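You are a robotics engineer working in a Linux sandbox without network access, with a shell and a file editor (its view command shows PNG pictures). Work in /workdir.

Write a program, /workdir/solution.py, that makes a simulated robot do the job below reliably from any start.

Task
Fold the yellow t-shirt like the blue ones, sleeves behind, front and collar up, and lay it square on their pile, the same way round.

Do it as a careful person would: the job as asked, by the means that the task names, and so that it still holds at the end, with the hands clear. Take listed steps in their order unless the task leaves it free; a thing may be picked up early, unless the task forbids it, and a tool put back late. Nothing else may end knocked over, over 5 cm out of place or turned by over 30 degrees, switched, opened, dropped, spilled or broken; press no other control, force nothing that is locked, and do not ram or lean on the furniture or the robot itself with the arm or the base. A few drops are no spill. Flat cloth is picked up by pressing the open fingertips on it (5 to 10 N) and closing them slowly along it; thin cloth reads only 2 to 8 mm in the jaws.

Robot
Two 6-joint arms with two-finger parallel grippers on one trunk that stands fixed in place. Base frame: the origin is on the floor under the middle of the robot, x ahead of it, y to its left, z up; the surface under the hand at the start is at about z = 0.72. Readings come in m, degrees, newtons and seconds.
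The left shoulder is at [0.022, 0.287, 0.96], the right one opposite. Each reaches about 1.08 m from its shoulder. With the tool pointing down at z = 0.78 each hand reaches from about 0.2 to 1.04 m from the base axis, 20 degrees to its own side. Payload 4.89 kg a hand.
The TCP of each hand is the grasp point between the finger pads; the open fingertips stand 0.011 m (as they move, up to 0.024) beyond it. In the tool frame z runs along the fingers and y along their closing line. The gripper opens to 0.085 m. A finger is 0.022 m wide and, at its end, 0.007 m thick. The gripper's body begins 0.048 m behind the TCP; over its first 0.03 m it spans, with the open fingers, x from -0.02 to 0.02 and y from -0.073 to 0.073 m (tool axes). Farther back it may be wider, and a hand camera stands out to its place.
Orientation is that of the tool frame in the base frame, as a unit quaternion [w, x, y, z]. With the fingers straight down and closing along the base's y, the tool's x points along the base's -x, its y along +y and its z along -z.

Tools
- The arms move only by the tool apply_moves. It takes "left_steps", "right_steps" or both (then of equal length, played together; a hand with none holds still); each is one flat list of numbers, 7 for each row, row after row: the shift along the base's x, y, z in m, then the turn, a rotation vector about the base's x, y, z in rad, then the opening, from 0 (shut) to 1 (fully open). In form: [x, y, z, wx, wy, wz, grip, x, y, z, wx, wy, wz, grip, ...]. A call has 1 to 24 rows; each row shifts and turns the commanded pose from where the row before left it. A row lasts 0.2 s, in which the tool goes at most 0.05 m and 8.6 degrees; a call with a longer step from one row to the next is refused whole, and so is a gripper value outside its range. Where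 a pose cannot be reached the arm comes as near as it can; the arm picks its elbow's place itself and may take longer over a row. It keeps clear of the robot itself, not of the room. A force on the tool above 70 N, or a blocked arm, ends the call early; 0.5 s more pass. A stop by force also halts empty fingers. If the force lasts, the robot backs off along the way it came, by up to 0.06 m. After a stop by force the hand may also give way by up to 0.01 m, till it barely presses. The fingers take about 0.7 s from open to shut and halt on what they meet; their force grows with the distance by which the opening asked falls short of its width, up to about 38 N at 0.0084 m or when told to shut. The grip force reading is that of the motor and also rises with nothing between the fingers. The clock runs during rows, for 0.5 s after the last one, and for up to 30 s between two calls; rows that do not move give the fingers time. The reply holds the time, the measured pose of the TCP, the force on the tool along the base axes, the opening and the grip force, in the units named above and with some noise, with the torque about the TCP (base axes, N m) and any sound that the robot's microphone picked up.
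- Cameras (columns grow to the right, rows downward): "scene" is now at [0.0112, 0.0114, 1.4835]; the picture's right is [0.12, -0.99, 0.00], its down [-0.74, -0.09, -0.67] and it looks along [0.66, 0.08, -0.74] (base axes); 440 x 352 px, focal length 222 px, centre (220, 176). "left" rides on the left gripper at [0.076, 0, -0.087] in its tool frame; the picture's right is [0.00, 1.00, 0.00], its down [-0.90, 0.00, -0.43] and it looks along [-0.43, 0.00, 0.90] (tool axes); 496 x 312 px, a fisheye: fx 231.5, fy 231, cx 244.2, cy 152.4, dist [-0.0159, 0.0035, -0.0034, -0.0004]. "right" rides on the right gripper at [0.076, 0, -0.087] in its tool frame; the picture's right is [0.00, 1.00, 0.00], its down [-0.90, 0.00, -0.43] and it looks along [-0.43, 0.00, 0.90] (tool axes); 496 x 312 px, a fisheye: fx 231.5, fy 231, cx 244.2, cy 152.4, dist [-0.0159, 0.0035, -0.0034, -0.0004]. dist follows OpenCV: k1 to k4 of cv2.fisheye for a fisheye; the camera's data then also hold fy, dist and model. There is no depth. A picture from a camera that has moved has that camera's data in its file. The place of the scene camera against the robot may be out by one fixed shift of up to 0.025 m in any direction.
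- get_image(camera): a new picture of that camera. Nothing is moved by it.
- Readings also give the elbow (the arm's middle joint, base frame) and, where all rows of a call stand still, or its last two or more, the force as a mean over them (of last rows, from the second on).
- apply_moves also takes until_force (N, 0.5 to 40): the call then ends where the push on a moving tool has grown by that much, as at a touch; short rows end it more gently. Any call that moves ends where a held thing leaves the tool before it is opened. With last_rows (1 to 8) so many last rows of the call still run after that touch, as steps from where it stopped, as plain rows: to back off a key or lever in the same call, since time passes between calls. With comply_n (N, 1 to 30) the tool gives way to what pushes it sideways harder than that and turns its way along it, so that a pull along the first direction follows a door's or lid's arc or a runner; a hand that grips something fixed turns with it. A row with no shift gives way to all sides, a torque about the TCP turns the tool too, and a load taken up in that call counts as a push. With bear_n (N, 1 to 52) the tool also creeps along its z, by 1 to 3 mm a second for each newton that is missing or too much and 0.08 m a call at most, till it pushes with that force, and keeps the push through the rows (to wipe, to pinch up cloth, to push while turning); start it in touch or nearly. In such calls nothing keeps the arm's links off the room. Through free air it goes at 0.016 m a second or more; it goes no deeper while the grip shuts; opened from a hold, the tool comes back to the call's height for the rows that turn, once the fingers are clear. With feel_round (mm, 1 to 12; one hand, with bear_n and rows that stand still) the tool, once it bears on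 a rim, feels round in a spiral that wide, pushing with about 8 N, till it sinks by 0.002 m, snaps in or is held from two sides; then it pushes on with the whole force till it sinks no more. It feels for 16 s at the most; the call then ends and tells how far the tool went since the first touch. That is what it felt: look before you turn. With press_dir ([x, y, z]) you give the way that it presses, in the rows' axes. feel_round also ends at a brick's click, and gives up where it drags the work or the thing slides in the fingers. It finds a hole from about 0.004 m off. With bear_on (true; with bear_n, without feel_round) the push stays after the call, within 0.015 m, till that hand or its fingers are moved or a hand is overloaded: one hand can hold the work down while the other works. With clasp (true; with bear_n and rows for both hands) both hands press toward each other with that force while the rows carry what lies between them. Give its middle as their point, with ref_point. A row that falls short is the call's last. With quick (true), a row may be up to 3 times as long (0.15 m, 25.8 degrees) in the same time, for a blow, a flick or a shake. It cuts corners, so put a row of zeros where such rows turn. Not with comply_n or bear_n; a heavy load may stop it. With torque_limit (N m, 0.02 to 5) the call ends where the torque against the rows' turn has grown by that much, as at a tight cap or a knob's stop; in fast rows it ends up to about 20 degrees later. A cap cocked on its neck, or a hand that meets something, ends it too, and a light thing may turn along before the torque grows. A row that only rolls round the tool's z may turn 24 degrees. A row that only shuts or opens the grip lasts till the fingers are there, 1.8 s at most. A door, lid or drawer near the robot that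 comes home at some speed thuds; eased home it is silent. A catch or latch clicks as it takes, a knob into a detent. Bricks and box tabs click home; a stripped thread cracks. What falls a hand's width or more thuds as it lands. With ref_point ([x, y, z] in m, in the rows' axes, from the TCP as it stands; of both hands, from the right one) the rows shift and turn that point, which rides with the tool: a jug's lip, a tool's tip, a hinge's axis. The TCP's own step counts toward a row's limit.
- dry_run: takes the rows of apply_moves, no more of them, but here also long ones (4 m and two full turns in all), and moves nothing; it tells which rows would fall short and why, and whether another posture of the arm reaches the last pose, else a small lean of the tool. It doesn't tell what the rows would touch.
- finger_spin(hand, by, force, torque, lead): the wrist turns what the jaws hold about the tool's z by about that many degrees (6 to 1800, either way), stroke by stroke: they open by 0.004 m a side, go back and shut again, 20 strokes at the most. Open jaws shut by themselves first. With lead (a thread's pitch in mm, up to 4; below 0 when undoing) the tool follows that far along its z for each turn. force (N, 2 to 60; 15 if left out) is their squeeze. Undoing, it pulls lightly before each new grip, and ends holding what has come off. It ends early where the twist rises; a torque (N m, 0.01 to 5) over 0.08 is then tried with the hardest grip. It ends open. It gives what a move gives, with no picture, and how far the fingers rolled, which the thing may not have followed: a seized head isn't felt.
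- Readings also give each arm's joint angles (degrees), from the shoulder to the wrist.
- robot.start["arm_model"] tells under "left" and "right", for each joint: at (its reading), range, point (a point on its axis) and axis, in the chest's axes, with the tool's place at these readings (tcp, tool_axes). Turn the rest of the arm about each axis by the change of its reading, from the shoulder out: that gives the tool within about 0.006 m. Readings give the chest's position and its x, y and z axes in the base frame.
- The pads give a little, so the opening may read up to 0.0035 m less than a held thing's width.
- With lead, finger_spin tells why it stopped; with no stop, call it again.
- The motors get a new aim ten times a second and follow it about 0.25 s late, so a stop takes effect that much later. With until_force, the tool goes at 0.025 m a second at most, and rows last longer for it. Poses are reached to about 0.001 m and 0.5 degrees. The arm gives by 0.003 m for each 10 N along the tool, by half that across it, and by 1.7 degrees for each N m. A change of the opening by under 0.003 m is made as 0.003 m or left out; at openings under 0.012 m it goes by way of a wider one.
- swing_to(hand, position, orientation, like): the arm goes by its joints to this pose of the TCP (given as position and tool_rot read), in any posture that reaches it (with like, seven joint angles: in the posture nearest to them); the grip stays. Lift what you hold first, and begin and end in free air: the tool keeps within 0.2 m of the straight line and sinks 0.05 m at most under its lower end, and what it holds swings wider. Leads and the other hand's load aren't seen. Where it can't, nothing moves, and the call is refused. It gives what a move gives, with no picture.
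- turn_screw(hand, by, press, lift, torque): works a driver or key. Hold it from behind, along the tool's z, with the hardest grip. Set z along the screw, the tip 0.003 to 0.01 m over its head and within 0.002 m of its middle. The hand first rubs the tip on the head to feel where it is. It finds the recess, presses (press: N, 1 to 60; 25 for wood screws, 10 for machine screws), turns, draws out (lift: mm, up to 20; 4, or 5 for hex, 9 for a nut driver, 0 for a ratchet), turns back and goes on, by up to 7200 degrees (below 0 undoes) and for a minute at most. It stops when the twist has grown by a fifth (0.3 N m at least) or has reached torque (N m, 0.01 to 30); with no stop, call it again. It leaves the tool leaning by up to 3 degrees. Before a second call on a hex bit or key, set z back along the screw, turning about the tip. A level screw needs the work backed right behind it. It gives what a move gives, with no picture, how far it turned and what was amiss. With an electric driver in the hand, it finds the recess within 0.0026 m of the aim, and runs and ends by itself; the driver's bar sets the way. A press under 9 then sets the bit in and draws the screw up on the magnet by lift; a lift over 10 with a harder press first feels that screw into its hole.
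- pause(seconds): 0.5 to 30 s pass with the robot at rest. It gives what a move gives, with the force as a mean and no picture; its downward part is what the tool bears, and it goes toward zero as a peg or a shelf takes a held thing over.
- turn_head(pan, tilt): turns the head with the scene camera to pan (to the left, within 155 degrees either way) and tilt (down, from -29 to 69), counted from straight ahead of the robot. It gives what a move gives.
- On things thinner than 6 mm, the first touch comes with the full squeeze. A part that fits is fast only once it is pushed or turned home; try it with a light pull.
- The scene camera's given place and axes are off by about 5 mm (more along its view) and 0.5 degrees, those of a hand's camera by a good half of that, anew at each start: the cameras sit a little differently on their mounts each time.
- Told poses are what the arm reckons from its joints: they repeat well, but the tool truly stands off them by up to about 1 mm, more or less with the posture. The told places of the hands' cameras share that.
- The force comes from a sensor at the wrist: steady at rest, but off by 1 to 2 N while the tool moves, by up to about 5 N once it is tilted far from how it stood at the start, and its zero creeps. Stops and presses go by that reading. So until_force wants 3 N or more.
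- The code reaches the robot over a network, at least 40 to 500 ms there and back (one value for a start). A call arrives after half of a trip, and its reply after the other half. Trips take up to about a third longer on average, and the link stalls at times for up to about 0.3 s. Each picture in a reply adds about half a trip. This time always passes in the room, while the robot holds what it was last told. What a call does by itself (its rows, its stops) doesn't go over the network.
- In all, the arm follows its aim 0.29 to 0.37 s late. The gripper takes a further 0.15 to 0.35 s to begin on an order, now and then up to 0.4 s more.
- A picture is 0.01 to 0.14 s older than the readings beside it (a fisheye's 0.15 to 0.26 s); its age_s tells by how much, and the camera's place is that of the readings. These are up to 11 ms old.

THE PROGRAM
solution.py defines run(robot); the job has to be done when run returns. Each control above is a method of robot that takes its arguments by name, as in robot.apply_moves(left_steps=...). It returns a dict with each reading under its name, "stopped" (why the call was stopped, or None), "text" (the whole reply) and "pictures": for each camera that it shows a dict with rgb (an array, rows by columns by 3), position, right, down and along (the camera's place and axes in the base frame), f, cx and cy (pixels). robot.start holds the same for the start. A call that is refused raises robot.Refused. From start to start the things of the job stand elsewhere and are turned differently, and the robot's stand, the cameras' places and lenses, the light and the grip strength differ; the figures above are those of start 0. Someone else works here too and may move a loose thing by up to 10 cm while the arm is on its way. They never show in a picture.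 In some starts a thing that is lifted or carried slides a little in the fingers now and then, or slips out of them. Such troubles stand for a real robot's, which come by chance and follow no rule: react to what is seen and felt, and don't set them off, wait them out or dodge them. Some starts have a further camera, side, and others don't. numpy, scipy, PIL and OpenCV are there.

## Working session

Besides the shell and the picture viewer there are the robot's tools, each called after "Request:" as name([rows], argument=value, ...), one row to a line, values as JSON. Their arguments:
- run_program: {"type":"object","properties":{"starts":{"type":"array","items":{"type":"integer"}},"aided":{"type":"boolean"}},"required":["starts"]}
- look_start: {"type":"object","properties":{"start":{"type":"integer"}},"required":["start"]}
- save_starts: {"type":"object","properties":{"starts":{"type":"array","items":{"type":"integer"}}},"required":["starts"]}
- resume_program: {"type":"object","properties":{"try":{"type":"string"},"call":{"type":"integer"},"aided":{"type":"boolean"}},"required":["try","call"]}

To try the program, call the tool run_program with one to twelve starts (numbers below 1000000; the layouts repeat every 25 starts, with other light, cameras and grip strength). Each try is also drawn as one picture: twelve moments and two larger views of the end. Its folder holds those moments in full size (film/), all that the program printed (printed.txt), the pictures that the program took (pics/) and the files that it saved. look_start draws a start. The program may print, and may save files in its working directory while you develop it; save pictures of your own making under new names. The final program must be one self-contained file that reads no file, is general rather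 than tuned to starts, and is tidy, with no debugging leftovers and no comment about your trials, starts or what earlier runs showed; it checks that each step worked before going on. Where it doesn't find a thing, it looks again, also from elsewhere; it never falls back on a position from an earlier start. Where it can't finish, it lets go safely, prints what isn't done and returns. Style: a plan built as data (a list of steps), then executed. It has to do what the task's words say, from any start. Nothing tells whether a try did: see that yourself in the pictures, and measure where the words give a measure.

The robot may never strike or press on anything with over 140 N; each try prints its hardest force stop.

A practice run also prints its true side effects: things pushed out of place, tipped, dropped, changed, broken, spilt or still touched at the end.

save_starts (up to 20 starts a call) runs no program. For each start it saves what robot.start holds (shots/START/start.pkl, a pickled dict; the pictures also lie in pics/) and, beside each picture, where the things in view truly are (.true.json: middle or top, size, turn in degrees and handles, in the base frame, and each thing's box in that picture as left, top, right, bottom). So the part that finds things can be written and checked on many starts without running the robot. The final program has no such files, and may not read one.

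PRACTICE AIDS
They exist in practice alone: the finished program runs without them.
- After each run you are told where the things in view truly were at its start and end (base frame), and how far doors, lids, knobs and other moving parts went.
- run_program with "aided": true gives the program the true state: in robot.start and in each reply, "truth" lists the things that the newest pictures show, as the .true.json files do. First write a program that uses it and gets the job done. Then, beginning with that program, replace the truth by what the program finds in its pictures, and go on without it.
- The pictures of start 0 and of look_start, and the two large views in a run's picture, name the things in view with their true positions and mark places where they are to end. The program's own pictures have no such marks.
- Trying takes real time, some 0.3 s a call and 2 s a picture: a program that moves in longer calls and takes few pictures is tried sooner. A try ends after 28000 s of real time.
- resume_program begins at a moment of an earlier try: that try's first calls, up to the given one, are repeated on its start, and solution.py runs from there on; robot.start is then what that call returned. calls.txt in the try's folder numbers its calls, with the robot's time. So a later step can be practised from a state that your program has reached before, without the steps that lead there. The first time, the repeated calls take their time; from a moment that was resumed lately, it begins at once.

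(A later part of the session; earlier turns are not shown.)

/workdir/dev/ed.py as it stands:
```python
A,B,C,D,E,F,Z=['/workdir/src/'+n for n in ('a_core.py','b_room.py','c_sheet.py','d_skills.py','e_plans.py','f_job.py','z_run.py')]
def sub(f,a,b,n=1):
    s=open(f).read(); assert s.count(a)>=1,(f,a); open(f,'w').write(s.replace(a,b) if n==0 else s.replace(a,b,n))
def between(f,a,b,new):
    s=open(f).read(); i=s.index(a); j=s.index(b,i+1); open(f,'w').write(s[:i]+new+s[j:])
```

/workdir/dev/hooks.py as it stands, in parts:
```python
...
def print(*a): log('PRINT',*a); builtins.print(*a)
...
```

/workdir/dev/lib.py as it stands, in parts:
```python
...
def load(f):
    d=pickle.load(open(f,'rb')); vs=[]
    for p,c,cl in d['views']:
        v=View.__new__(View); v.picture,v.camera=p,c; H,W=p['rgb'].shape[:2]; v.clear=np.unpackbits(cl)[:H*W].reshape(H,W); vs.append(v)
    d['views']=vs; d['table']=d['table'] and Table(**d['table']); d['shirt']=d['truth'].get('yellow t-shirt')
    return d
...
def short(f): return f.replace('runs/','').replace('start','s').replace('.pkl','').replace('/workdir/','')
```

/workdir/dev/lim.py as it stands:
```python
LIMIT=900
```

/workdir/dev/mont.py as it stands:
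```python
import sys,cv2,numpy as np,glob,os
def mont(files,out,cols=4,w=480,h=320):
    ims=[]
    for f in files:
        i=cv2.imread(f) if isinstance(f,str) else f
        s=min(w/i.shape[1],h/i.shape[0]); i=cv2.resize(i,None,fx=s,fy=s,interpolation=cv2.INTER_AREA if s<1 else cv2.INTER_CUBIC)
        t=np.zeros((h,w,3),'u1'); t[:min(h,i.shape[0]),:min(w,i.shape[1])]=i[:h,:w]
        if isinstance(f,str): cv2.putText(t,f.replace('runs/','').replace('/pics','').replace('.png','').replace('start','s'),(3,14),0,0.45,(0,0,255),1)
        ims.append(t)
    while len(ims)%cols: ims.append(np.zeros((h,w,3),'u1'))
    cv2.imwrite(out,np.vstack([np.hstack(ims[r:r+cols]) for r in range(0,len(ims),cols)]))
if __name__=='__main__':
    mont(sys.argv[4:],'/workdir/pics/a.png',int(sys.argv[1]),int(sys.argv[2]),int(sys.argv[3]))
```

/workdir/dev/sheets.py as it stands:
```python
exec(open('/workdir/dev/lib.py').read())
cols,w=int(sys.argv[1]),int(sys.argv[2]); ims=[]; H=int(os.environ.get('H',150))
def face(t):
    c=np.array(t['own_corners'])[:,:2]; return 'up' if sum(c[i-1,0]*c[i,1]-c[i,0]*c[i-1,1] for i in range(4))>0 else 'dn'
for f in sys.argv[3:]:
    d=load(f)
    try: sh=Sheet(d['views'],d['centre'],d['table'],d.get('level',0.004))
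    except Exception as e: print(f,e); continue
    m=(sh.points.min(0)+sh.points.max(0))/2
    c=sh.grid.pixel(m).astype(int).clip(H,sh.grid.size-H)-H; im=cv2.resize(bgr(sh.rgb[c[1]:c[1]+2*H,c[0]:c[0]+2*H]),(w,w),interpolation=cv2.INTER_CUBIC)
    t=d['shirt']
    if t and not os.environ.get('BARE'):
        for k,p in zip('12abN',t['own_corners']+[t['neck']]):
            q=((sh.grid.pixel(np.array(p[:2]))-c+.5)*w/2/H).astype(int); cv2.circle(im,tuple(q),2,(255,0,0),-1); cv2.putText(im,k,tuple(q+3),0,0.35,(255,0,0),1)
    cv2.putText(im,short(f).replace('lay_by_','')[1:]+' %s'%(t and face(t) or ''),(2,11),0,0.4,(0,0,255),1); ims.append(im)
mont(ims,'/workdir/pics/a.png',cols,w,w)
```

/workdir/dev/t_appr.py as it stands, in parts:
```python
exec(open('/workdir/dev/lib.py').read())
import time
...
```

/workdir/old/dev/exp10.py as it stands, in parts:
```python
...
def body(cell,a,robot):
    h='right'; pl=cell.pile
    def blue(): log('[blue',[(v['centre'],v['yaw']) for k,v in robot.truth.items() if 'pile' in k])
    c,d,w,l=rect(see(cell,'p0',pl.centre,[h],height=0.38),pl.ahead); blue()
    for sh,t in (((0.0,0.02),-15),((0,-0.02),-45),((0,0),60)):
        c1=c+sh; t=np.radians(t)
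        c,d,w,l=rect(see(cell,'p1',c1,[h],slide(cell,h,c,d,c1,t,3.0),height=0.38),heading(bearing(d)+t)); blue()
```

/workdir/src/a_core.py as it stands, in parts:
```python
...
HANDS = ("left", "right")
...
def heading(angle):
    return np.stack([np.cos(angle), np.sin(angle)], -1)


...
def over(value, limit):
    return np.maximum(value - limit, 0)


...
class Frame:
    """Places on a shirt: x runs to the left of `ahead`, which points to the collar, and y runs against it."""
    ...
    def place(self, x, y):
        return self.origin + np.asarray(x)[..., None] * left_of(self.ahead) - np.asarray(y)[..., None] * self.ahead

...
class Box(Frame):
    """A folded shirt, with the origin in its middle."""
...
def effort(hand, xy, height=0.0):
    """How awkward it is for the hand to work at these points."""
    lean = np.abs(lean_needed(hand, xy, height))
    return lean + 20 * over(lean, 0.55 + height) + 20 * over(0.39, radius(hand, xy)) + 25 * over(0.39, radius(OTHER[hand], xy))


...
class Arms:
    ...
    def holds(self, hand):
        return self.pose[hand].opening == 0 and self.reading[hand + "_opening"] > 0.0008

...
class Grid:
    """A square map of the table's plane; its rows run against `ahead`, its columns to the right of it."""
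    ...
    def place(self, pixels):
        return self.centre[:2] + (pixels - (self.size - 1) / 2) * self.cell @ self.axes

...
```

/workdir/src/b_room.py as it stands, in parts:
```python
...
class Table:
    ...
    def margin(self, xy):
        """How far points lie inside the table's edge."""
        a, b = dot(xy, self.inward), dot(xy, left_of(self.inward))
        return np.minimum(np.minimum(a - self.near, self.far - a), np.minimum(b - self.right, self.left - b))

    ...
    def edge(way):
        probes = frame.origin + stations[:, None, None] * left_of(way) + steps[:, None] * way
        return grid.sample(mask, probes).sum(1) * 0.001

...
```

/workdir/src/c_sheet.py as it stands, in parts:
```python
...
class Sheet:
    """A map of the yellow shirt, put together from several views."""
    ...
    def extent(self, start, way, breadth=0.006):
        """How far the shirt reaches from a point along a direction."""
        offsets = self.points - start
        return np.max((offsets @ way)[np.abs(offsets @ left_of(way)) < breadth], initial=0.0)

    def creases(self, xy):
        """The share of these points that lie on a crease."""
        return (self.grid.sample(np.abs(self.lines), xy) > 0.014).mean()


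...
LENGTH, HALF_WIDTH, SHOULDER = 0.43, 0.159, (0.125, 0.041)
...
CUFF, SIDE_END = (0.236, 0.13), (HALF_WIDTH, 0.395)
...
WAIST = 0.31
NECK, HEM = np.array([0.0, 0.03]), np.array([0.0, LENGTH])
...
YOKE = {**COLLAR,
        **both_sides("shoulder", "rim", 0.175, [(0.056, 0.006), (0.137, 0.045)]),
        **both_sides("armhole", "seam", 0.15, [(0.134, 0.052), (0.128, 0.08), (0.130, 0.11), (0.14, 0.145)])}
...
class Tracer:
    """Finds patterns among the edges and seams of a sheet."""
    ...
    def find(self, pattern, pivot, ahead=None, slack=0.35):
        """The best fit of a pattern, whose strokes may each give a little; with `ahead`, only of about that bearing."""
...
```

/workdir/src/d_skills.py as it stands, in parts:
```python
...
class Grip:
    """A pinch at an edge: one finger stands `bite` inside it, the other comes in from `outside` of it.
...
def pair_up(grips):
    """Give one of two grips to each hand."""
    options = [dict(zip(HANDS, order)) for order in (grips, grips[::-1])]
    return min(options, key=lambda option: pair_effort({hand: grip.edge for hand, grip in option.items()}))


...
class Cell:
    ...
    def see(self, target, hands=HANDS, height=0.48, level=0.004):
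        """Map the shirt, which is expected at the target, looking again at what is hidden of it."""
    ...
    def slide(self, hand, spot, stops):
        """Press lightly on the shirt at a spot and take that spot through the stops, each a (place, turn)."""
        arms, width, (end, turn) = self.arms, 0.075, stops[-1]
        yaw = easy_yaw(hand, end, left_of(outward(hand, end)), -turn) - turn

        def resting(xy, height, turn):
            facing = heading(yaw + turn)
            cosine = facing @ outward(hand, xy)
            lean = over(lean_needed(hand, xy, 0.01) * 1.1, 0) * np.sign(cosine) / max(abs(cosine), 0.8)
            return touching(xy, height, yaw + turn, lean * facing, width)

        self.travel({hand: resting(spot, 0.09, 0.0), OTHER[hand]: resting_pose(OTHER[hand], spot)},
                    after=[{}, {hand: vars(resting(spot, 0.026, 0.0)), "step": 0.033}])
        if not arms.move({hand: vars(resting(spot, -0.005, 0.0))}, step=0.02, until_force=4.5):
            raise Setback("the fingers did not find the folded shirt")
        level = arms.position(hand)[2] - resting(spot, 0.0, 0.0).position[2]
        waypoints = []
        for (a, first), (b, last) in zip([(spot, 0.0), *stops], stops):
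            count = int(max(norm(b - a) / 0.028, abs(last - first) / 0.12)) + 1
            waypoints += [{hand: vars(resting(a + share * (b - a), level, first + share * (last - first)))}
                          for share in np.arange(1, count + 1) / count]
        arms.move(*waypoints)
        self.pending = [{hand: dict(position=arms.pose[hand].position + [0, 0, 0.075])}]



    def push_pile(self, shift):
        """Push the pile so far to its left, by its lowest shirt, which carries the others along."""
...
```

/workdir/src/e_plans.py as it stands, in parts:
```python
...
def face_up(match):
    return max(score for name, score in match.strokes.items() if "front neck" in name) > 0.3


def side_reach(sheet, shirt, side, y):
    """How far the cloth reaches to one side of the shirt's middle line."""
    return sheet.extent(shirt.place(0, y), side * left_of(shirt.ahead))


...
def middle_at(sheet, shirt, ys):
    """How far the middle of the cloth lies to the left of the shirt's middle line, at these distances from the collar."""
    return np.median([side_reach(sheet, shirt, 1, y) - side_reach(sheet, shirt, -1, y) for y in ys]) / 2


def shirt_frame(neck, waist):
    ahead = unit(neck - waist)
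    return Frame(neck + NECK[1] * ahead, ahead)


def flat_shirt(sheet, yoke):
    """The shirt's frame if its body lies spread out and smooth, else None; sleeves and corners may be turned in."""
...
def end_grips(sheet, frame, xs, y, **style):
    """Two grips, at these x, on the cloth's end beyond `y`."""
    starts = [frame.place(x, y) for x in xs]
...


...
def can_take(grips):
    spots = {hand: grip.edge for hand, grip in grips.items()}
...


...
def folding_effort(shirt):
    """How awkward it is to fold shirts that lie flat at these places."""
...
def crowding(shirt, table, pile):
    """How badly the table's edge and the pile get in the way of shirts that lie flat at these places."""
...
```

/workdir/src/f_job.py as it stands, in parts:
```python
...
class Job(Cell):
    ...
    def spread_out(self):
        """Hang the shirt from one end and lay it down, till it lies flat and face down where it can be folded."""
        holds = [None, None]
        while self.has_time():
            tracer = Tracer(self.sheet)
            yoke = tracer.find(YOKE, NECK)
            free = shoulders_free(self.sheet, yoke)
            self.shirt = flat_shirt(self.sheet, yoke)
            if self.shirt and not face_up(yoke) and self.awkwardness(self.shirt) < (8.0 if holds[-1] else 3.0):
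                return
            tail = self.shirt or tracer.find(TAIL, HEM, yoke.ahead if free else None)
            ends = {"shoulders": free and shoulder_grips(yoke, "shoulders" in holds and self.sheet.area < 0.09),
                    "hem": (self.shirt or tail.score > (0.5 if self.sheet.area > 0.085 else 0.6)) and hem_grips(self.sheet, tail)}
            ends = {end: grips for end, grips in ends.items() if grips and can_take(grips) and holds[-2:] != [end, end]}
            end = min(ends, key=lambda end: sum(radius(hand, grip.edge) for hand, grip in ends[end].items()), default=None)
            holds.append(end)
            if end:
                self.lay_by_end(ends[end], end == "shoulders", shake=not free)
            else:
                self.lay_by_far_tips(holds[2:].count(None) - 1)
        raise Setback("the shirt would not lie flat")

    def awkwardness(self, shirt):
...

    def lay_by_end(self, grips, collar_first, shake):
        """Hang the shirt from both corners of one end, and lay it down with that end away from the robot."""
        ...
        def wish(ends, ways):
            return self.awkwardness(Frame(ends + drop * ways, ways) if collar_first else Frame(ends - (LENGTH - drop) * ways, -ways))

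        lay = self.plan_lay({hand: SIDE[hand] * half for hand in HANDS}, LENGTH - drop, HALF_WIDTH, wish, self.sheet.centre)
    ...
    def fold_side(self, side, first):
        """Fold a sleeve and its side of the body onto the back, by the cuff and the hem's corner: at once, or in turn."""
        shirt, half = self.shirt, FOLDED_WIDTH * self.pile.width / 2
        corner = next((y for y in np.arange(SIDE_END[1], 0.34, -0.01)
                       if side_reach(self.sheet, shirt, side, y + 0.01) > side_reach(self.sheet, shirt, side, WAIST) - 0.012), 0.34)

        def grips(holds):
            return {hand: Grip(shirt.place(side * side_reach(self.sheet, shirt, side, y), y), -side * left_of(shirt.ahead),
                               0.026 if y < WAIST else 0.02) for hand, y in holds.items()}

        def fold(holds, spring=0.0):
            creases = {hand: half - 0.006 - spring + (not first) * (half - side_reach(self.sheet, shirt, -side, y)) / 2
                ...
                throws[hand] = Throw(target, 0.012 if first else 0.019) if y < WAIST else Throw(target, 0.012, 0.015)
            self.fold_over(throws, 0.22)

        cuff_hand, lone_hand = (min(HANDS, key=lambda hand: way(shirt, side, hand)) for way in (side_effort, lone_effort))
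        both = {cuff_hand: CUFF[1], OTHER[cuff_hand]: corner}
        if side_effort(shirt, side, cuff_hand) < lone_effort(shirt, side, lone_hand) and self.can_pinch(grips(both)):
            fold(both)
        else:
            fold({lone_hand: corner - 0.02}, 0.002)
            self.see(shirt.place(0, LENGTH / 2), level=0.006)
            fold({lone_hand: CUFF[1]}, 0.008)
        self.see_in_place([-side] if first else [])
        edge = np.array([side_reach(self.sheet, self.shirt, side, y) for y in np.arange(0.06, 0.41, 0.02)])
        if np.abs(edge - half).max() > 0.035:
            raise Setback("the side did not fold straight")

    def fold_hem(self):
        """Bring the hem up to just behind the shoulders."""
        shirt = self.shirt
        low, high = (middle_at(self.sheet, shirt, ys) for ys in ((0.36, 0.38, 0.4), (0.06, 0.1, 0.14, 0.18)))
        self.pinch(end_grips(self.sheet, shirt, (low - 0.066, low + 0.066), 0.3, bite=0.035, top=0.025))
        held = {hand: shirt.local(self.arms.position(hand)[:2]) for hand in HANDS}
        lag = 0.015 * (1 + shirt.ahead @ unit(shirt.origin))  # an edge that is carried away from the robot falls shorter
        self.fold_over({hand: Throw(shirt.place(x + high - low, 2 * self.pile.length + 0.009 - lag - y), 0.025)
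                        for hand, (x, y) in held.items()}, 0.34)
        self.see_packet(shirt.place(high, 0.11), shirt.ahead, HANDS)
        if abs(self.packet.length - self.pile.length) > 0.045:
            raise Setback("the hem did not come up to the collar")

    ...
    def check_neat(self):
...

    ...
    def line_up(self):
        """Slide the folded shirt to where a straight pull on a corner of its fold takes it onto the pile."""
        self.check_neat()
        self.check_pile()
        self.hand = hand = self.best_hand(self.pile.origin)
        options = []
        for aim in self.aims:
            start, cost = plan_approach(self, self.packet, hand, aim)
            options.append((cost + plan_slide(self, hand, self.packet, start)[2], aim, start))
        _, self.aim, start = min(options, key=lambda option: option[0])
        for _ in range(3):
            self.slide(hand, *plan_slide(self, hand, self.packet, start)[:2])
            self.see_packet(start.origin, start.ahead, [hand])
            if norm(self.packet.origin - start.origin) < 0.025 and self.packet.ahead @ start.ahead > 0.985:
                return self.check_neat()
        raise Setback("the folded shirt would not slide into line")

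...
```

```bash
cd /workdir && cat dev/lib.py; cat dev/allmock.sh; cat dev/mk.sh; grep -n "def effort" -B2 -A40 src/a_core.py | head -120; grep -E "plan_room|SAVE 1 |SAVE 2 " runs/041_start37/log.txt | cut -c1-260
```

```text
import glob,pickle,sys,os
exec(''.join(open(f).read() for f in sorted(glob.glob('/workdir/src/[a-y]_*.py'))))
sys.path.insert(0,'/workdir/dev')
from mont import mont
np.set_printoptions(precision=3, suppress=True, linewidth=200)
def load(f):
    d=pickle.load(open(f,'rb')); vs=[]
    for p,c,cl in d['views']:
        v=View.__new__(View); v.picture,v.camera=p,c; H,W=p['rgb'].shape[:2]; v.clear=np.unpackbits(cl)[:H*W].reshape(H,W); vs.append(v)
    d['views']=vs; d['table']=d['table'] and Table(**d['table']); d['shirt']=d['truth'].get('yellow t-shirt')
    return d
def bgr(rgb): return np.ascontiguousarray(np.clip(rgb,0,255).astype('u1')[...,::-1])
def label(im,t,y=14): cv2.putText(im,t,(3,y),0,0.5,(0,0,255),1); return im
def short(f): return f.replace('runs/','').replace('start','s').replace('.pkl','').replace('/workdir/','')
#!/bin/bash
cd /workdir; rm -f /tmp/mk_*.txt; i=0
for g in "$@"; do i=$((i+1)); OMP_NUM_THREADS=1 timeout 560 python dev/mock.py $g > /tmp/mk_$i.txt 2>&1 & done; wait
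cat /tmp/mk_*.txt | cut -c1-150 | tr '\n' '|' | sed 's/==/\n/g; s/The yellow shirt lies folded on the pile./OK/g; s/Could not see that it lies square: the shirt does not lie square on the pile./SQ/g' | cut -c1-500
#!/bin/bash
cd /workdir; cat src/[a-z]_*.py dev/hooks.py "$@" > solution.py; python3 -m py_compile solution.py
171-
172-
173:def effort(hand, xy, height=0.0):
174-    """How awkward it is for the hand to work at these points."""
175-    lean = np.abs(lean_needed(hand, xy, height))
176-    return lean + 20 * over(lean, 0.55 + height) + 20 * over(0.39, radius(hand, xy)) + 25 * over(0.39, radius(OTHER[hand], xy))
177-
178-
179-def pair_effort(spots, height=0.0):
180-    """How awkward it is for both hands to work at once; the farther out, the less their line may be askew."""
181-    line, middle = spots["left"] - spots["right"], (spots["left"] + spots["right"]) / 2
182-    skew = np.abs(wrap(bearing(line) - bearing(outward("right", middle) - outward("left", middle))))
183-    reach = np.maximum(radius("left", middle), radius("right", middle)) + 0.15 * height
184-    limit = np.interp(reach, [0.72, 0.86, 1.0], [1.6, 1.0, 0.55]) + 3 * np.minimum(norm(line) - 0.135, 0.13)
185-    return sum(effort(hand, spots[hand], height) for hand in HANDS) + 0.1 * skew + 5 * over(skew, limit)
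186-
187-
188-def mid_yaw(hand, xy):
189-    return bearing(outward(hand, xy)) + SIDE[hand] * 0.2
190-
191-
192-def easy_yaw(hand, xy, closing, turn=0.0):
193-    """The yaw that closes the fingers along a direction, with the camera away from the other arm
194-    and room in the wrist for a coming turn."""
195-    liked = mid_yaw(hand, xy) + SIDE[hand] * min(0.7, over(ROLL_RANGE - np.pi / 2, abs(turn) / 2)) - turn / 2
196-    return liked + wrap(bearing(closing) + np.pi / 2 - liked, np.pi)
197-
198-
199-def within_reach(hand, pose):
200-    """The nearest pose that the arm can take: leaning more, or rolled less."""
201-    tilts = pose.tilt + LEANS[:, None] * outward(hand, pose.position)
202-    middle = mid_yaw(hand, pose.position)
203-    return replace(pose, tilt=tilts[strain(hand, pose.position, tilts).argmin()],
204-                   yaw=np.clip(pose.yaw, middle - ROLL_RANGE, middle + ROLL_RANGE))
205-
206-
207-def arm_links(hand, position, axis):
208-    """The arm up to the gripper as (end, end, radius) capsules, with the elbow up."""
209-    base, up = BASE[hand], np.array([0.0, 0.0, 1.0])
210-    wrist = position - HAND_LENGTH * axis
211-    along, across = arm_plane(hand, wrist)
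212-    inward = -SIDE[hand] * across
213-    corner = wrist - WRIST_OUT * unit(np.cross(axis, across))
< plan_room -0.280
SAVE 1 make_room call 14 {'top_z': 0.793, 'own_corners': [[0.466, 0.389, 0.722], [0.513, 0.44, 0.747], [0.408, 0.462, 0.721], [0.553, 0.402, 0.721]], 'lies_open': 0.21, 'neck': [0.451, 0.545, 0.721]}
SAVE 2 lay_by_far_tips call 22 {'top_z': 0.767, 'own_corners': [[0.467, 0.366, 0.721], [0.356, 0.531, 0.722], [0.424, 0.585, 0.731], [0.519, 0.302, 0.721]], 'lies_open': 0.35, 'neck': [0.538, 0.475, 0.722]}
```

```bash
cd /workdir && cat > dev/t_room.py <<'EOF'
exec(open('/workdir/dev/lib.py').read())
d=load('runs/041_start37/v01_make_room.pkl'); table=d['table']
pile=Box(**d['pile']); pile=replace(pile,origin=np.array([0.754,0.297]))
middles, aheads = Grid(np.array([0.6, 0.0]), 0.5, 0.025).xy.reshape(-1, 1, 2), heading(np.radians(np.arange(0, 360, 10)))
middles = middles[table.margin(middles[:, 0]) > 0.12]
shirts = Frame(middles + LENGTH / 2 * aheads, aheads)
efforts = folding_effort(shirts)
for shift in np.arange(-9,12)*0.04:
    moved = replace(pile, origin=pile.place(shift, 0))
    beyond = moved.place(np.sign(shift) * (pile.width / 2 + 0.04), 0)
    c=efforts+crowding(shirts,table,moved); i,j=np.unravel_index(c.argmin(),c.shape)
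    print('%.2f'%shift,moved.origin,'margin %.2f'%table.margin(moved.origin),'beyond %.2f'%min(effort(h,beyond) for h in HANDS),'cost %.2f'%c.min(),'eff %.2f'%efforts[i,j],middles[i,0],j*10)
EOF
python3 dev/t_room.py; for s in 37 41 59 53 61 45; do echo $s $(grep -h "hoist Lay" runs/041_start$s/log.txt | sed 's/.*cost=//; s/)//' | tr '\n' ' '); done; for s in 32 35 34; do echo $s $(grep -h "hoist Lay" runs/038_start$s/log.txt | sed 's/.*cost=//; s/)//' | tr '\n' ' '); done
```

```text
-0.36 [ 0.922 -0.021] margin 0.09 beyond 0.25 cost 3.42 eff 2.30 [0.713 0.263] 340
-0.32 [0.903 0.014] margin 0.13 beyond 0.22 cost 3.44 eff 2.32 [0.688 0.288] 340
-0.28 [0.885 0.049] margin 0.16 beyond 0.20 cost 3.70 eff 2.57 [0.662 0.312] 340
-0.24 [0.866 0.085] margin 0.20 beyond 0.19 cost 4.29 eff 2.53 [0.662 0.338] 350
-0.20 [0.847 0.12 ] margin 0.21 beyond 0.17 cost 4.99 eff 2.53 [0.662 0.338] 350
-0.16 [0.829 0.155] margin 0.22 beyond 0.05 cost 6.14 eff 3.81 [0.637 0.363] 350
-0.12 [0.81  0.191] margin 0.23 beyond 0.00 cost 7.99 eff 5.03 [0.637 0.388] 350
-0.08 [0.791 0.226] margin 0.24 beyond 0.00 cost 10.94 eff 5.78 [0.537 0.413] 170
-0.04 [0.773 0.262] margin 0.25 beyond 0.00 cost 12.19 eff 7.23 [0.537 0.438] 170
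0.00 [0.754 0.297] margin 0.27 beyond 0.00 cost 12.41 eff 1.45 [0.812 0.062] 0
0.04 [0.735 0.332] margin 0.28 beyond 0.00 cost 9.49 eff 1.48 [0.812 0.062] 350
0.08 [0.717 0.368] margin 0.29 beyond 0.00 cost 7.51 eff 1.84 [0.812 0.088] 350
0.12 [0.698 0.403] margin 0.30 beyond 0.00 cost 5.94 eff 1.23 [0.787 0.113] 0
0.16 [0.679 0.439] margin 0.31 beyond 0.00 cost 5.18 eff 0.68 [0.762 0.138] 0
0.20 [0.661 0.474] margin 0.32 beyond 0.00 cost 4.65 eff 1.40 [0.762 0.163] 0
0.24 [0.642 0.509] margin 0.34 beyond 0.00 cost 3.79 eff 0.54 [0.738 0.188] 0
0.28 [0.623 0.545] margin 0.35 beyond 0.00 cost 3.72 eff 2.52 [0.787 0.188] 340
0.32 [0.605 0.58 ] margin 0.36 beyond 0.00 cost 3.52 eff 2.41 [0.762 0.213] 340
0.36 [0.586 0.615] margin 0.37 beyond 0.00 cost 3.44 eff 2.32 [0.738 0.238] 340
0.40 [0.567 0.651] margin 0.37 beyond 0.00 cost 3.42 eff 2.32 [0.738 0.238] 340
0.44 [0.549 0.686] margin 0.36 beyond 0.00 cost 3.40 eff 2.30 [0.713 0.263] 340
37 0.004 0.206 1.041 5.112 0.186 1.077 0.158 1.089 4.969 7.639 4.942 7.580 0.176 1.027 0.001 0.160 1.065
41 0.008 0.218 1.067 0.165 1.027 6.268 0.195
59 0.024 0.233 1.042 4.107 0.137 0.025 0.185 1.077 0.185 1.152 0.015 0.180 1.069 4.121 4.085
53 0.108 0.371 0.085 0.027 0.186 0.103 6.876 2.069 6.866 2.067 6.866 2.070 6.867 2.067 6.866 2.067 6.865
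61 0.202 0.477 0.376 7.976 0.179
45 0.005 0.175 0.028 3.258 0.043
32 0.007 0.062 0.734 0.009 0.083 0.682 6.127 5.079 0.126
35 0.003 0.195 1.377 9.686 6.740 0.172
34 0.020 0.228 1.046 0.001 0.166 1.103 3.965 0.148 0.026 0.181 0.961
```

```bash
cd /workdir && cat > dev/t_curl.py <<'EOF'
exec(open('/workdir/dev/lib.py').read())
from multiprocessing import Pool
def one(f):
    d=load(f)
    try: sheet=Sheet(d['views'],d['centre'],d['table'],d.get('level',0.004))
    except Exception: return
    if sheet.area<0.1: return
    yoke=Tracer(sheet).find(YOKE,NECK)
    if face_up(yoke) or flat_shirt(sheet,yoke): return
    shirt = shirt_frame(yoke.place(*NECK), yoke.place(middle_at(sheet, yoke, (0.28, WAIST, 0.34)), WAIST))
    reach = [side_reach(sheet, shirt, side, y) for side in (1, -1) for y in (0.11, 0.15, 0.22, 0.28, 0.34)]
    ends = np.array([sheet.extent(shirt.place(x, 0), -shirt.ahead) for x in (-0.09, -0.03, 0.03, 0.09)])
    cr=[sheet.creases(shirt.place(*np.meshgrid(np.linspace(-0.1, 0.1, 40), np.linspace(0.04, y, 70)))) for y in (0.39,0.34)]
    return f,'%s sc %.2f col %.2f al %.3f ends %s cre %.3f %.3f reach %.3f'%(short(f),yoke.score,yoke.strokes['collar'],shirt.ahead@yoke.ahead,np.round((ends-LENGTH)*1000),*cr,min(reach))
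fs=sorted(f for r in ('028','031','038','041') for f in glob.glob(f'runs/{r}_*/v*lay_by_end.pkl'))
with Pool(4) as p: out=[o for o in p.map(one,fs) if o]
print('\n'.join(o[1] for o in out)); open('/tmp/rej.txt','w').write(' '.join(o[0] for o in out))
EOF
OMP_NUM_THREADS=1 python3 dev/t_curl.py; H=145 python3 dev/sheets.py 7 220 $(cat /tmp/rej.txt)
```

```text
028_s11/v13_lay_by_end sc 0.70 col 0.84 al 0.999 ends [-40. -29. -14.  -8.] cre 0.016 0.017 reach 0.123
028_s19/v06_lay_by_end sc 0.43 col 0.59 al 0.994 ends [-38. -33. -25. -26.] cre 0.006 0.002 reach 0.129
031_s20/v04_lay_by_end sc 0.41 col 0.62 al 0.979 ends [-94. -87. -77. -67.] cre 0.003 0.003 reach 0.124
031_s7/v04_lay_by_end sc 0.49 col 0.13 al 0.999 ends [ -5. -11. -19. -19.] cre 0.026 0.029 reach 0.148
041_s37/v15_lay_by_end sc 0.61 col 0.64 al 1.000 ends [5. 4. 6. 3.] cre 0.018 0.012 reach 0.149
041_s37/v16_lay_by_end sc 0.50 col 0.54 al 0.985 ends [-138. -128. -117.  -70.] cre 0.017 0.017 reach 0.000
041_s37/v17_lay_by_end sc 0.61 col 0.86 al 1.000 ends [ -8. -24. -36. -48.] cre 0.018 0.015 reach 0.128
041_s46/v05_lay_by_end sc 0.78 col 0.78 al 1.000 ends [14. 12. 10.  9.] cre 0.042 0.029 reach 0.143
041_s53/v07_lay_by_end sc 0.72 col 0.58 al 1.000 ends [4. 4. 5. 6.] cre 0.006 0.005 reach 0.152
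041_s53/v09_lay_by_end sc 0.80 col 0.92 al 1.000 ends [-25. -18. -14. -11.] cre 0.035 0.007 reach 0.150
041_s53/v11_lay_by_end sc 0.75 col 0.94 al 1.000 ends [-35. -33. -32. -31.] cre 0.006 0.003 reach 0.151
041_s53/v13_lay_by_end sc 0.83 col 0.91 al 1.000 ends [-35. -32. -31. -28.] cre 0.005 0.002 reach 0.150
041_s53/v15_lay_by_end sc 0.82 col 0.92 al 1.000 ends [-40. -37. -33. -27.] cre 0.004 0.001 reach 0.151
041_s53/v17_lay_by_end sc 0.77 col 0.88 al 0.999 ends [-41. -39. -35. -33.] cre 0.002 0.000 reach 0.150
041_s59/v19_lay_by_end sc 0.80 col 0.90 al 0.999 ends [-35. -25. -25. -19.] cre 0.002 0.000 reach 0.141
```

View /workdir/pics/a.png

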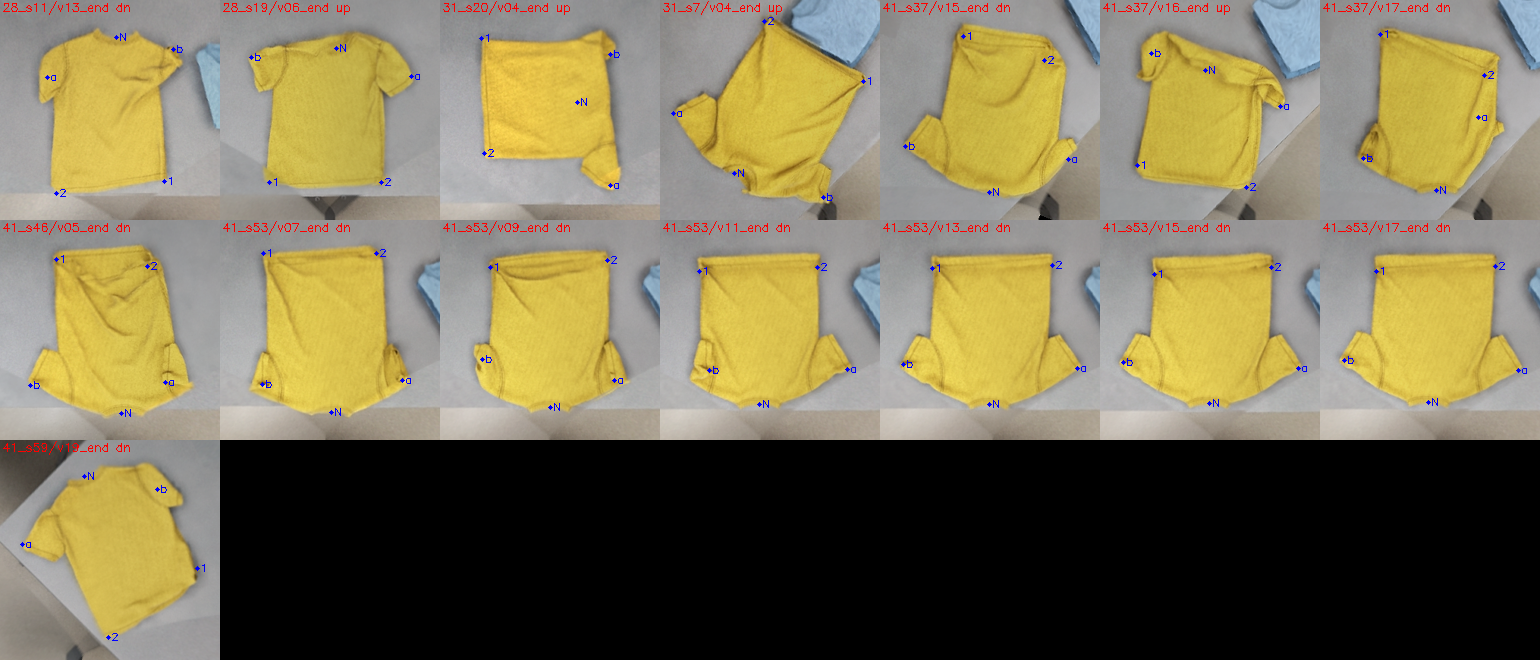

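```bash
cd /workdir && cat > /tmp/e1.py <<'EOF'
exec(open('/workdir/dev/ed.py').read())
between(E,'def flat_shirt(','def end_grips(','''def flat_shirt(sheet, yoke):
    """The shirt's frame if its body lies spread out and smooth, else None; sleeves and hem may be turned in."""
    shirt = shirt_frame(yoke.place(*NECK), yoke.place(middle_at(sheet, yoke, (0.28, WAIST, 0.34)), WAIST))
    panel = shirt.place(*np.meshgrid(np.linspace(-0.1, 0.1, 40), np.linspace(0.04, 0.35, 62)))
    reach = [side_reach(sheet, shirt, side, y) for side in (1, -1) for y in (0.11, 0.15, 0.22, 0.28, 0.34)]
    ends = hem_line(sheet, shirt)
    spread = (yoke.score > 0.63 and yoke.strokes["collar"] > 0.55 and shirt.ahead @ yoke.ahead > 0.985
              and np.abs(ends - LENGTH + 0.01).max() < 0.038 and np.ptp(ends) < 0.035
              and sheet.creases(panel) < 0.022 and min(reach) > HALF_WIDTH - 0.024)
    return shirt if spread else None


def clear_of_edge(table, xy):
    """Whether fingers can pinch at this point without catching on the table's edge."""
    return table.margin(xy) > 0.012


def shoulder_grips(yoke, table, crowded):
    """Grips on the shoulders' tips; or nearer the collar, if other cloth or the table's edge is in the way there."""
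    on_tips = not crowded and all(clear_of_edge(table, yoke.place(side * SHOULDER[0], SHOULDER[1])) for side in (1, -1))
    on_tips = on_tips or not (crowded or clear_of_edge(table, yoke.place(0, 0.019)))
    (x, y), bite = (SHOULDER, 0.03) if on_tips else ((0.082, 0.019), 0.024)
    return pair_up([Grip(yoke.place(side * x, y), -yoke.ahead, bite) for side in (1, -1)])


''')
EOF
echo draft only; grep -n "by_collar\|shoulder_grips\|hem_grips" src/*.py dev/*.py | cut -c1-140
```

```text
draft only
src/e_plans.py:40:def shoulder_grips(yoke, by_collar):
src/e_plans.py:42:    x, y = (0.082, 0.019) if by_collar else SHOULDER
src/e_plans.py:43:    return pair_up([Grip(yoke.place(side * x, y), -yoke.ahead, 0.024 if by_collar else 0.03) for side in (1, -1)])
src/e_plans.py:52:def hem_grips(sheet, tail):
src/f_job.py:92:            ends = {"shoulders": free and shoulder_grips(yoke, "shoulders" in holds and self.sheet.area < 0.09),
src/f_job.py:93:                    "hem": (self.shirt or tail.score > (0.5 if self.sheet.area > 0.085 else 0.6)) and hem_grips(self.sheet, 
```

```bash
cd /workdir && cat > /tmp/e1.py <<'EOF'
exec(open('/workdir/dev/ed.py').read())
between(E,'def flat_shirt(','def end_grips(','''def hem_line(sheet, shirt):
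    """How far the cloth reaches from the collar, at some places across the body."""
    return np.array([sheet.extent(shirt.place(x, 0), -shirt.ahead) for x in (-0.09, -0.03, 0.03, 0.09)])


def flat_shirt(sheet, yoke):
    """The shirt's frame if its body lies spread out and smooth, else None; sleeves and hem may be turned in."""
    shirt = shirt_frame(yoke.place(*NECK), yoke.place(middle_at(sheet, yoke, (0.28, WAIST, 0.34)), WAIST))
    panel = shirt.place(*np.meshgrid(np.linspace(-0.1, 0.1, 40), np.linspace(0.04, 0.35, 62)))
    reach = [side_reach(sheet, shirt, side, y) for side in (1, -1) for y in (0.11, 0.15, 0.22, 0.28, 0.34)]
    hem = hem_line(sheet, shirt)
    spread = (yoke.score > 0.63 and yoke.strokes["collar"] > 0.55 and shirt.ahead @ yoke.ahead > 0.985
              and LENGTH - 0.048 < hem.min() and hem.max() < min(LENGTH + 0.029, hem.min() + 0.035)
              and sheet.creases(panel) < 0.022 and min(reach) > HALF_WIDTH - 0.024)
    return shirt if spread else None


def shoulder_grips(yoke, table, covered):
    """Grips on the shoulders' tips; or nearer the collar, if the tips may be covered or hang over the table's edge."""
    tips, inner = ([Grip(yoke.place(side * x, y), -yoke.ahead, bite) for side in (1, -1)]
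                   for x, y, bite in ((*SHOULDER, 0.03), (0.082, 0.019, 0.024)))
    tips_margin, inner_margin = (min(table.margin(grip.edge) for grip in grips) for grips in (tips, inner))
    return pair_up(inner if covered or tips_margin < min(0.005, inner_margin - 0.01) else tips)


''')
sub(F,'shoulder_grips(yoke, "shoulders" in holds and self.sheet.area < 0.09)','shoulder_grips(yoke, self.table, "shoulders" in holds and self.sheet.area < 0.09)')
sub(F,'''            ends = {end: grips for end, grips in ends.items() if grips and can_take(grips) and holds[-2:] != [end, end]}
''','''            ends = {end: grips for end, grips in ends.items()
                    if grips and can_take(grips) and holds[-2:] != [end, end] and None in holds[-6:]}
''')
sub(F,'''            return self.awkwardness(Frame(ends + drop * ways, ways) if collar_first else Frame(ends - (LENGTH - drop) * ways, -ways))
''','''            shirt = Frame(ends + drop * ways, ways) if collar_first else Frame(ends - (LENGTH - drop) * ways, -ways)
            return self.awkwardness(shirt) + 30 * sum(over(0.035, self.table.margin(shirt.place(side * HALF_WIDTH, LENGTH)))
                                                      for side in (1, -1))
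''')
between(F,'        corner = next((y for','        def grips(holds)','''        length = min(hem_line(self.sheet, shirt).mean(), LENGTH)
        corner = next((y for y in np.arange(length - 0.035, 0.34, -0.01)
                       if side_reach(self.sheet, shirt, side, y + 0.01) > side_reach(self.sheet, shirt, side, WAIST) - 0.012
                       and self.table.margin(shirt.place(side * HALF_WIDTH, y)) > 0.01), 0.34)

''')
sub(F,'''            fold({lone_hand: corner - 0.02}, 0.002)
            self.see(shirt.place(0, LENGTH / 2), level=0.006)
            fold({lone_hand: CUFF[1]}, 0.008)
''','''            fold({lone_hand: CUFF[1]}, 0.008)
            self.see(shirt.place(0, LENGTH / 2), level=0.006)
            fold({lone_hand: corner}, 0.002)
''')
sub(F,'for y in np.arange(0.06, 0.41, 0.02)])','for y in np.arange(0.06, length - 0.025, 0.02)])')
sub(F,'''        low, high = (middle_at(self.sheet, shirt, ys) for ys in ((0.36, 0.38, 0.4), (0.06, 0.1, 0.14, 0.18)))
''','''        low, high = (middle_at(self.sheet, shirt, ys) for ys in ((0.34, 0.36, 0.38), (0.06, 0.1, 0.14, 0.18)))
''')
sub(F,'                return self.check_neat()\n','                return\n')
sub(D,'[0, 0, 0.075])}]\n\n\n\n    def push_pile','[0, 0, 0.075])}]\n\n    def push_pile')
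EOF
python3 /tmp/e1.py && dev/mk.sh dev/lim.py && time dev/allmock.sh "12 3" "10 11" "7 21" "9 16"
```

```text
 start 12|SQ|OK|t 298 calls 138|cpu 17|
 start 3|SQ|OK|t 259 calls 120|cpu 15|
 start 10|SQ|OK|t 253 calls 117|cpu 15|
 start 11|  GAP 143.0 0.002 ['see', 'look', 'travel', 'travel']|  GAP 143.2 -0.003 ['see', 'look', 'travel', 'travel']|  GAP 143.4 -0.006 ['see', 'look', 'travel', 'travel']|SQ|OK|t 264 calls 121|cpu 15|
 start 7|SQ|OK|t 253 calls 117|cpu 15|
 start 21|SQ|OK|t 247 calls 112|cpu 14|
 start 9|SQ|  NEAR 233.39999999999733 right [ 0.153 -0.729  0.797]|  NEAR 233.59999999999732 right [ 0.168 -0.71   0.797]|  NEAR 233.7999999999973 right [ 0.185 -0.693  0.797]|  NEAR 233.9999999999973 right [ 0.203 -0.678  0.797]|  NEAR 234.1999999999973 right [ 0.223 -0.664  0.797]|  NEAR 234.39999999999728 right [ 0.244 -0.654  0.797]|  NEAR 234.59999999999727 right [ 0.266 -0.646  0.794]|  NEAR 234.79999999999725 right [ 0.29  -0.641  0.785]|OK|t 268 calls 120|cpu 14|
 start 16|  GAP 116.3 -0.0 ['see', 'look', 'travel', 'travel']|  GAP 116.5 -0.02 ['see', 'look', 'travel', 'travel']|  GAP 116.7 -0.043 ['see', 'look', 'travel', 'travel']|  GAP 116.9 -0.002 ['see', 'look', 'travel', 'travel']|  NEAR 214.99999999999773 right [ 0.065 -0.75   0.79 ]|  NEAR 215.19999999999771 right [ 0.063 -0.747  0.826]|  NEAR 215.3999999999977 right [ 0.061 -0.744  0.861]|SQ|  NEAR 226.29999999999728 right [ 0.161 -0.706  0.854]|  NEAR 226.49999999999727 right [ 0.161 -0.706  0.8
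real	1m3.874s
user	2m0.007s
sys	0m2.908s
```

```bash
cd /workdir && sed -n 205,430p src/a_core.py; grep -n "GAP" -B6 -A3 dev/mock.py | head -60
```

```text
def arm_links(hand, position, axis):
    """The arm up to the gripper as (end, end, radius) capsules, with the elbow up."""
    base, up = BASE[hand], np.array([0.0, 0.0, 1.0])
    wrist = position - HAND_LENGTH * axis
    along, across = arm_plane(hand, wrist)
    inward = -SIDE[hand] * across
    corner = wrist - WRIST_OUT * unit(np.cross(axis, across))
    forearm_end = corner - WRIST_SIDE * inward
    x, z = dot(forearm_end - base, along)[..., None], forearm_end[..., 2:] - base[2]
    span = np.hypot(x, z)
    rise = np.arctan2(z, x) + np.arccos(np.minimum(1, (UPPER_ARM ** 2 + span ** 2 - FOREARM ** 2) / (2 * UPPER_ARM * span)))
    elbow = base + UPPER_ARM * (np.cos(rise) * along + np.sin(rise) * up)
    return [(base - 0.17 * up, base, 0.08), (base, base + 0.15 * inward, 0.08),
            (base + 0.138 * inward, elbow + 0.138 * inward, 0.065), (elbow + 0.14 * inward, elbow, 0.08),
            (elbow, forearm_end, 0.055), (forearm_end, corner, 0.06), (corner, wrist, 0.06),
            (wrist - 0.02 * axis, position - 0.115 * axis, 0.055)]


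def arm_outline(reading, hand):
    """The whole arm, with its gripper and camera, as capsules."""
    w, x, y, z = reading[hand + "_tool_rot"]
    ex, ey, ez = Rotation.from_quat([x, y, z, w]).as_matrix().T
    tcp, gap = np.array(reading[hand + "_position"]), reading[hand + "_opening"] / 2 + 0.005
    return arm_links(hand, tcp + SHUT_TIPS * ez, ez) + [
        (tcp - 0.07 * ez - 0.045 * ey, tcp - 0.07 * ez + 0.045 * ey, 0.04),
        (tcp - 0.1 * ez, tcp - 0.095 * ez + 0.076 * ex, 0.03),
        *((tcp - 0.05 * ez + side * ey, tcp + 0.012 * ez + side * ey, 0.018) for side in (-gap, gap))]


def arm_gap(positions, tilts):
    """The air between the two arms; both arguments map the hands to arrays of poses."""
    beads, sizes = [], []
    for hand in HANDS:
        position, axis = positions[hand], finger_axis(tilts[hand])
        parts = arm_links(hand, position, axis)[2:] + [(position - 0.115 * axis, position - 0.075 * axis, 0.075)]
        counts = (7, 3, 7, 3, 3, 3, 2)
        beads.append(np.stack([a + share * (b - a) for (a, b, _), count in zip(parts, counts)
                               for share in np.linspace(0, 1, count)], -2).astype(np.float32))
        sizes = np.repeat([part[2] for part in parts], counts)
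    return (norm(beads[0][..., None, :] - beads[1][..., None, :, :]) - sizes[:, None] - sizes).min((-1, -2))


def gap_along(track):
    """The air between the arms for each pair of poses in these lists."""
    return arm_gap(*({hand: np.array([getattr(pose, field) for pose in track[hand]]) for hand in HANDS}
                     for field in ("position", "tilt")))


def splay_way(hand, spots):
    """The way to lean the fingers that takes the wrist away from the other arm."""
    across = left_of(unit(sum(outward(either, spots[hand] + (spots[OTHER[hand]] - spots[hand]) / 2) for either in HANDS)))
    return unit(unit(spots[OTHER[hand]] - spots[hand]) - SIDE[hand] * across)


def splay_needed(spots, height):
    """How far the hands must lean away from each other to work at these spots; 1 if they cannot."""
    splay = np.ones(spots["left"].shape[:-1])
    for trial in SPLAYS:
        undecided = splay == 1
        xy = {hand: spots[hand][undecided] for hand in HANDS}
        tilts = {}
        for hand in HANDS:
            tilt, out = trial * splay_way(hand, xy), outward(hand, xy[hand])
            lean = np.minimum(lean_needed(hand, xy[hand], height), 1.0)
            tilts[hand] = tilt + (over(lean, dot(tilt, out)) * (lean > 0))[..., None] * out
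        splay[undecided] = np.where(arm_gap({hand: at(xy[hand], height) for hand in HANDS}, tilts) > ARM_GAP, trial, 1)
    return splay


def splayed(hand, pose, splay, spots):
    return within_reach(hand, replace(pose, tilt=pose.tilt + splay * splay_way(hand, spots)))


def kept_apart(track):
    """These poses of both hands, leaning away from each other as much as the arms need."""
    spots = [{hand: pose.position[:2] for hand, pose in zip(track, poses)} for poses in zip(*track.values())]
    leaned = {(hand, splay): [splayed(hand, pose, splay, pair) for pose, pair in zip(track[hand], spots)]
              for hand in HANDS for splay in SPLAYS}
    return max(({hand: leaned[hand, splays[hand]] for hand in HANDS} for splays in SPLAY_PAIRS),
               key=lambda option: min(gap_along(option).min(), ARM_GAP))


# ---------------------------------------------------------------- motion

FREE_STEP = 0.085


class Arms:
    """Moves the two hands through waypoints and keeps the newest readings.

    A waypoint maps hands to the Pose fields that change; "step" in it sets the length of its rows."""

    def __init__(self, robot):
        self.robot, self.reading = robot, robot.start
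        self.pose = {}
        for hand in HANDS:
            width = self.reading[hand + "_opening"]
            self.pose[hand] = self.measured(hand, 0.0 if width < 0.015 else min(width, FULL_OPEN))

    def rotation(self, hand):
        w, x, y, z = self.reading[hand + "_tool_rot"]
        return Rotation.from_quat([x, y, z, w])

    def position(self, hand):
        return self.reading[hand + "_position"] + self.rotation(hand).apply([0, 0, SHUT_TIPS])

    def measured(self, hand, opening):
        axis = self.rotation(hand).apply([0, 0, 1])
        pose = Pose(self.position(hand), 0.0, unit(axis[:2]) * np.arccos(np.clip(-axis[2], -1, 1)), opening)
        yaw, middle = -(pose.rotation().inv() * self.rotation(hand)).as_rotvec()[2], mid_yaw(hand, pose.position)
        return replace(pose, yaw=middle + wrap(yaw - middle))

    def holds(self, hand):
        return self.pose[hand].opening == 0 and self.reading[hand + "_opening"] > 0.0008

    def track(self, waypoints, step):
        """The poses of both hands, row by row, and the last ones as they were asked for."""
        track, now = {hand: [] for hand in HANDS}, self.pose
        for point in waypoints:
            goal = {hand: replace(now[hand], **point.get(hand, {})) for hand in HANDS}
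            count = 1
            for hand in HANDS:
                a, b = within_reach(hand, now[hand]), within_reach(hand, goal[hand])
                turn = np.hypot(b.yaw - a.yaw, norm(b.tilt - a.tilt)) / (0.28 if step > 0.05 else 0.13)
                count = max(count, int(np.ceil(max(norm(b.position - a.position) / point.get("step", step), turn))))
            for hand in HANDS:
                track[hand] += [within_reach(hand, now[hand].towards(goal[hand], (i + 1) / count)) for i in range(count)]
            now = goal
        return track, now

    def move(self, *waypoints, step=0.045, **options):
        track, goal = self.track(waypoints, step)
        hands = [hand for hand in HANDS if any(hand in point for point in waypoints)]
        try:
            stopped = self.play({hand: track[hand] for hand in hands}, step > 0.05, options)
        except self.robot.Refused as refusal:
            stopped, options = str(refusal), {}
        lost = []
        for hand in hands:
            if norm(self.position(hand) - goal[hand].position) < 0.012:
                self.pose[hand] = replace(goal[hand], position=self.position(hand)) if stopped else goal[hand]
            else:
                self.pose[hand] = self.measured(hand, goal[hand].opening if "until_force" in options else
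                                                min(self.reading[hand + "_opening"], FULL_OPEN))
                lost.append(hand)
        if lost and not (stopped and "until_force" in options):
            raise Setback(f"the {lost[0]} hand did not get where it was sent")
        return stopped

    def play(self, track, quick, options):
        longest, widest = (0.14, 0.42) if quick else (0.049, 0.147)
        last = {hand: (np.array(self.reading[hand + "_position"]), self.rotation(hand)) for hand in track}
        rows = {hand: [] for hand in track}
        for poses in zip(*track.values()):
            steps = {}
            for hand, pose in zip(track, poses):
                tcp, rotation = pose.position - SHUT_TIPS * finger_axis(pose.tilt), pose.rotation()
                steps[hand] = (tcp - last[hand][0], (rotation * last[hand][1].inv()).as_rotvec(), pose.opening)
                last[hand] = (tcp, rotation)
            parts = max(int(max(norm(s) / longest, norm(t) / widest)) + 1 for s, t, _ in steps.values())
            for hand, (shift, turn, opening) in steps.items():
                rows[hand] += [[*shift / parts, *turn / parts, np.clip(opening / FULL_OPEN, 0, 1)]] * parts
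        if quick:
            options = dict(options, quick=True)
        for first in range(0, len(next(iter(rows.values()))), 24):
            steps = {hand + "_steps": [float(v) for row in rows[hand][first:first + 24] for v in row] for hand in rows}
            self.reading = self.robot.apply_moves(**steps, **options)
            if self.reading["stopped"]:
                break
        return self.reading["stopped"]

    def swing(self, now, goals):
        """Waypoints to these poses on arcs round the arms' bases."""
        def between(hand, share):
            a, b = now[hand].position, goals[hand].position
            angle = (1 - share) * bearing(outward(hand, a)) + share * bearing(outward(hand, b))
            pose = now[hand].towards(goals[hand], share)
            pose.position[:2] = BASE[hand][:2] + ((1 - share) * radius(hand, a) + share * radius(hand, b)) * heading(angle)
            return vars(pose)
        count = 1 + int(max(norm(outward(hand, now[hand].position) - outward(hand, pose.position))
                            for hand, pose in goals.items()) / 0.6)
        return [{hand: between(hand, (i + 1) / count) for hand in goals} for i in range(count)]

    def travel(self, goals, before=(), after=()):
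        """Take the hands through the air to these poses, by a route on which the arms do not meet."""
        now = self.track(before, FREE_STEP)[1]
        aside = {hand: resting_pose(hand, goals.get(hand, now[hand]).position) for hand in HANDS}
        routes = [[goals], *([{hand: goals[hand]} for hand in order if hand in goals] for order in (HANDS, HANDS[::-1])),
                  *([{hand: aside[hand]}, {**now, **goals}] for hand in goals), [aside, {**now, **goals}]]
        tried = []
        for route in routes:
            waypoints, poses = list(before), now
            for stage in route:
                waypoints += self.swing(poses, stage)
                poses = {**poses, **stage}
            gaps = gap_along(self.track(waypoints, FREE_STEP)[0])
            tried.append((gaps.min(), waypoints))
            if gaps.min() >= min(0.015, gaps[0], gaps[-1]) - 0.002:
                break
        self.move(*max(tried, key=lambda trial: trial[0])[1], *after, step=FREE_STEP)

    def part(self):
        """Take the open hands up and aside in turn, so that an arm which is shut in by the other gets free."""
        for hand in (*HANDS, HANDS[0]):
            if self.pose[hand].opening > 0:
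                with suppress(Setback):
                    goal = resting_pose(hand, self.pose[OTHER[hand]].position)
                    self.move(*self.swing(self.pose, {hand: goal}), step=FREE_STEP)


def resting_pose(hand, work):
    """A pose high up on the hand's own side of the place of work."""
    way = SIDE[hand] * np.clip(SIDE[hand] * bearing(outward(hand, work)) + max(0.7, 0.42 / radius(hand, work)), 0.0, 1.9)
    return Pose(at(BASE[hand][:2] + 0.48 * heading(way), 0.34), way, UPRIGHT, FULL_OPEN)


# ---------------------------------------------------------------- cameras

OWN_FINGERS = np.array([(25, 312), (60, 228), (108, 226), (130, 188), (165, 179), (176, 212), (160, 275),
                        (328, 275), (311, 212), (322, 179), (358, 188), (380, 226), (428, 228), (465, 312)])


def project(picture, points):
    """Pixel columns and rows of points given in the base frame."""
43-                rel=wrap(bearing(-R.apply([1,0,0])[:2])-bearing(outward(h,p))-SIDE[h]*0.2)
44-                if abs(rel)>2.9: builtins.print('  J6',s.r['t'],h,rel)
45-                s.r[h+'_position']=list(p); s.r[h+'_tool_rot']=[w,x,y,z]; s.r[h+'_opening']=max(r[6]*.085,.003)
46-                if until_force and r[2]<-.003 and tip[2]<0.724: s.r['stopped']='touch'
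47-            ax={h:s.R(h).apply([0,0,1]) for h in HANDS}
48-            g=arm_gap({h:s.r[h+'_position']+SHUT_TIPS*ax[h] for h in HANDS},{h:unit(ax[h][:2])*np.arccos(min(1,-ax[h][2])) for h in HANDS})
49:            if g<0.003: builtins.print('  GAP',round(s.r['t'],1),round(float(g),3),[x.name for x in traceback.extract_stack()[-8:-4]])
50-            s.r['t']+=0.2*(4 if until_force else 1)
51-        s.r['t']+=0.7; return s.rep()
52-    def turn_head(s,**kw): return s.rep()
```

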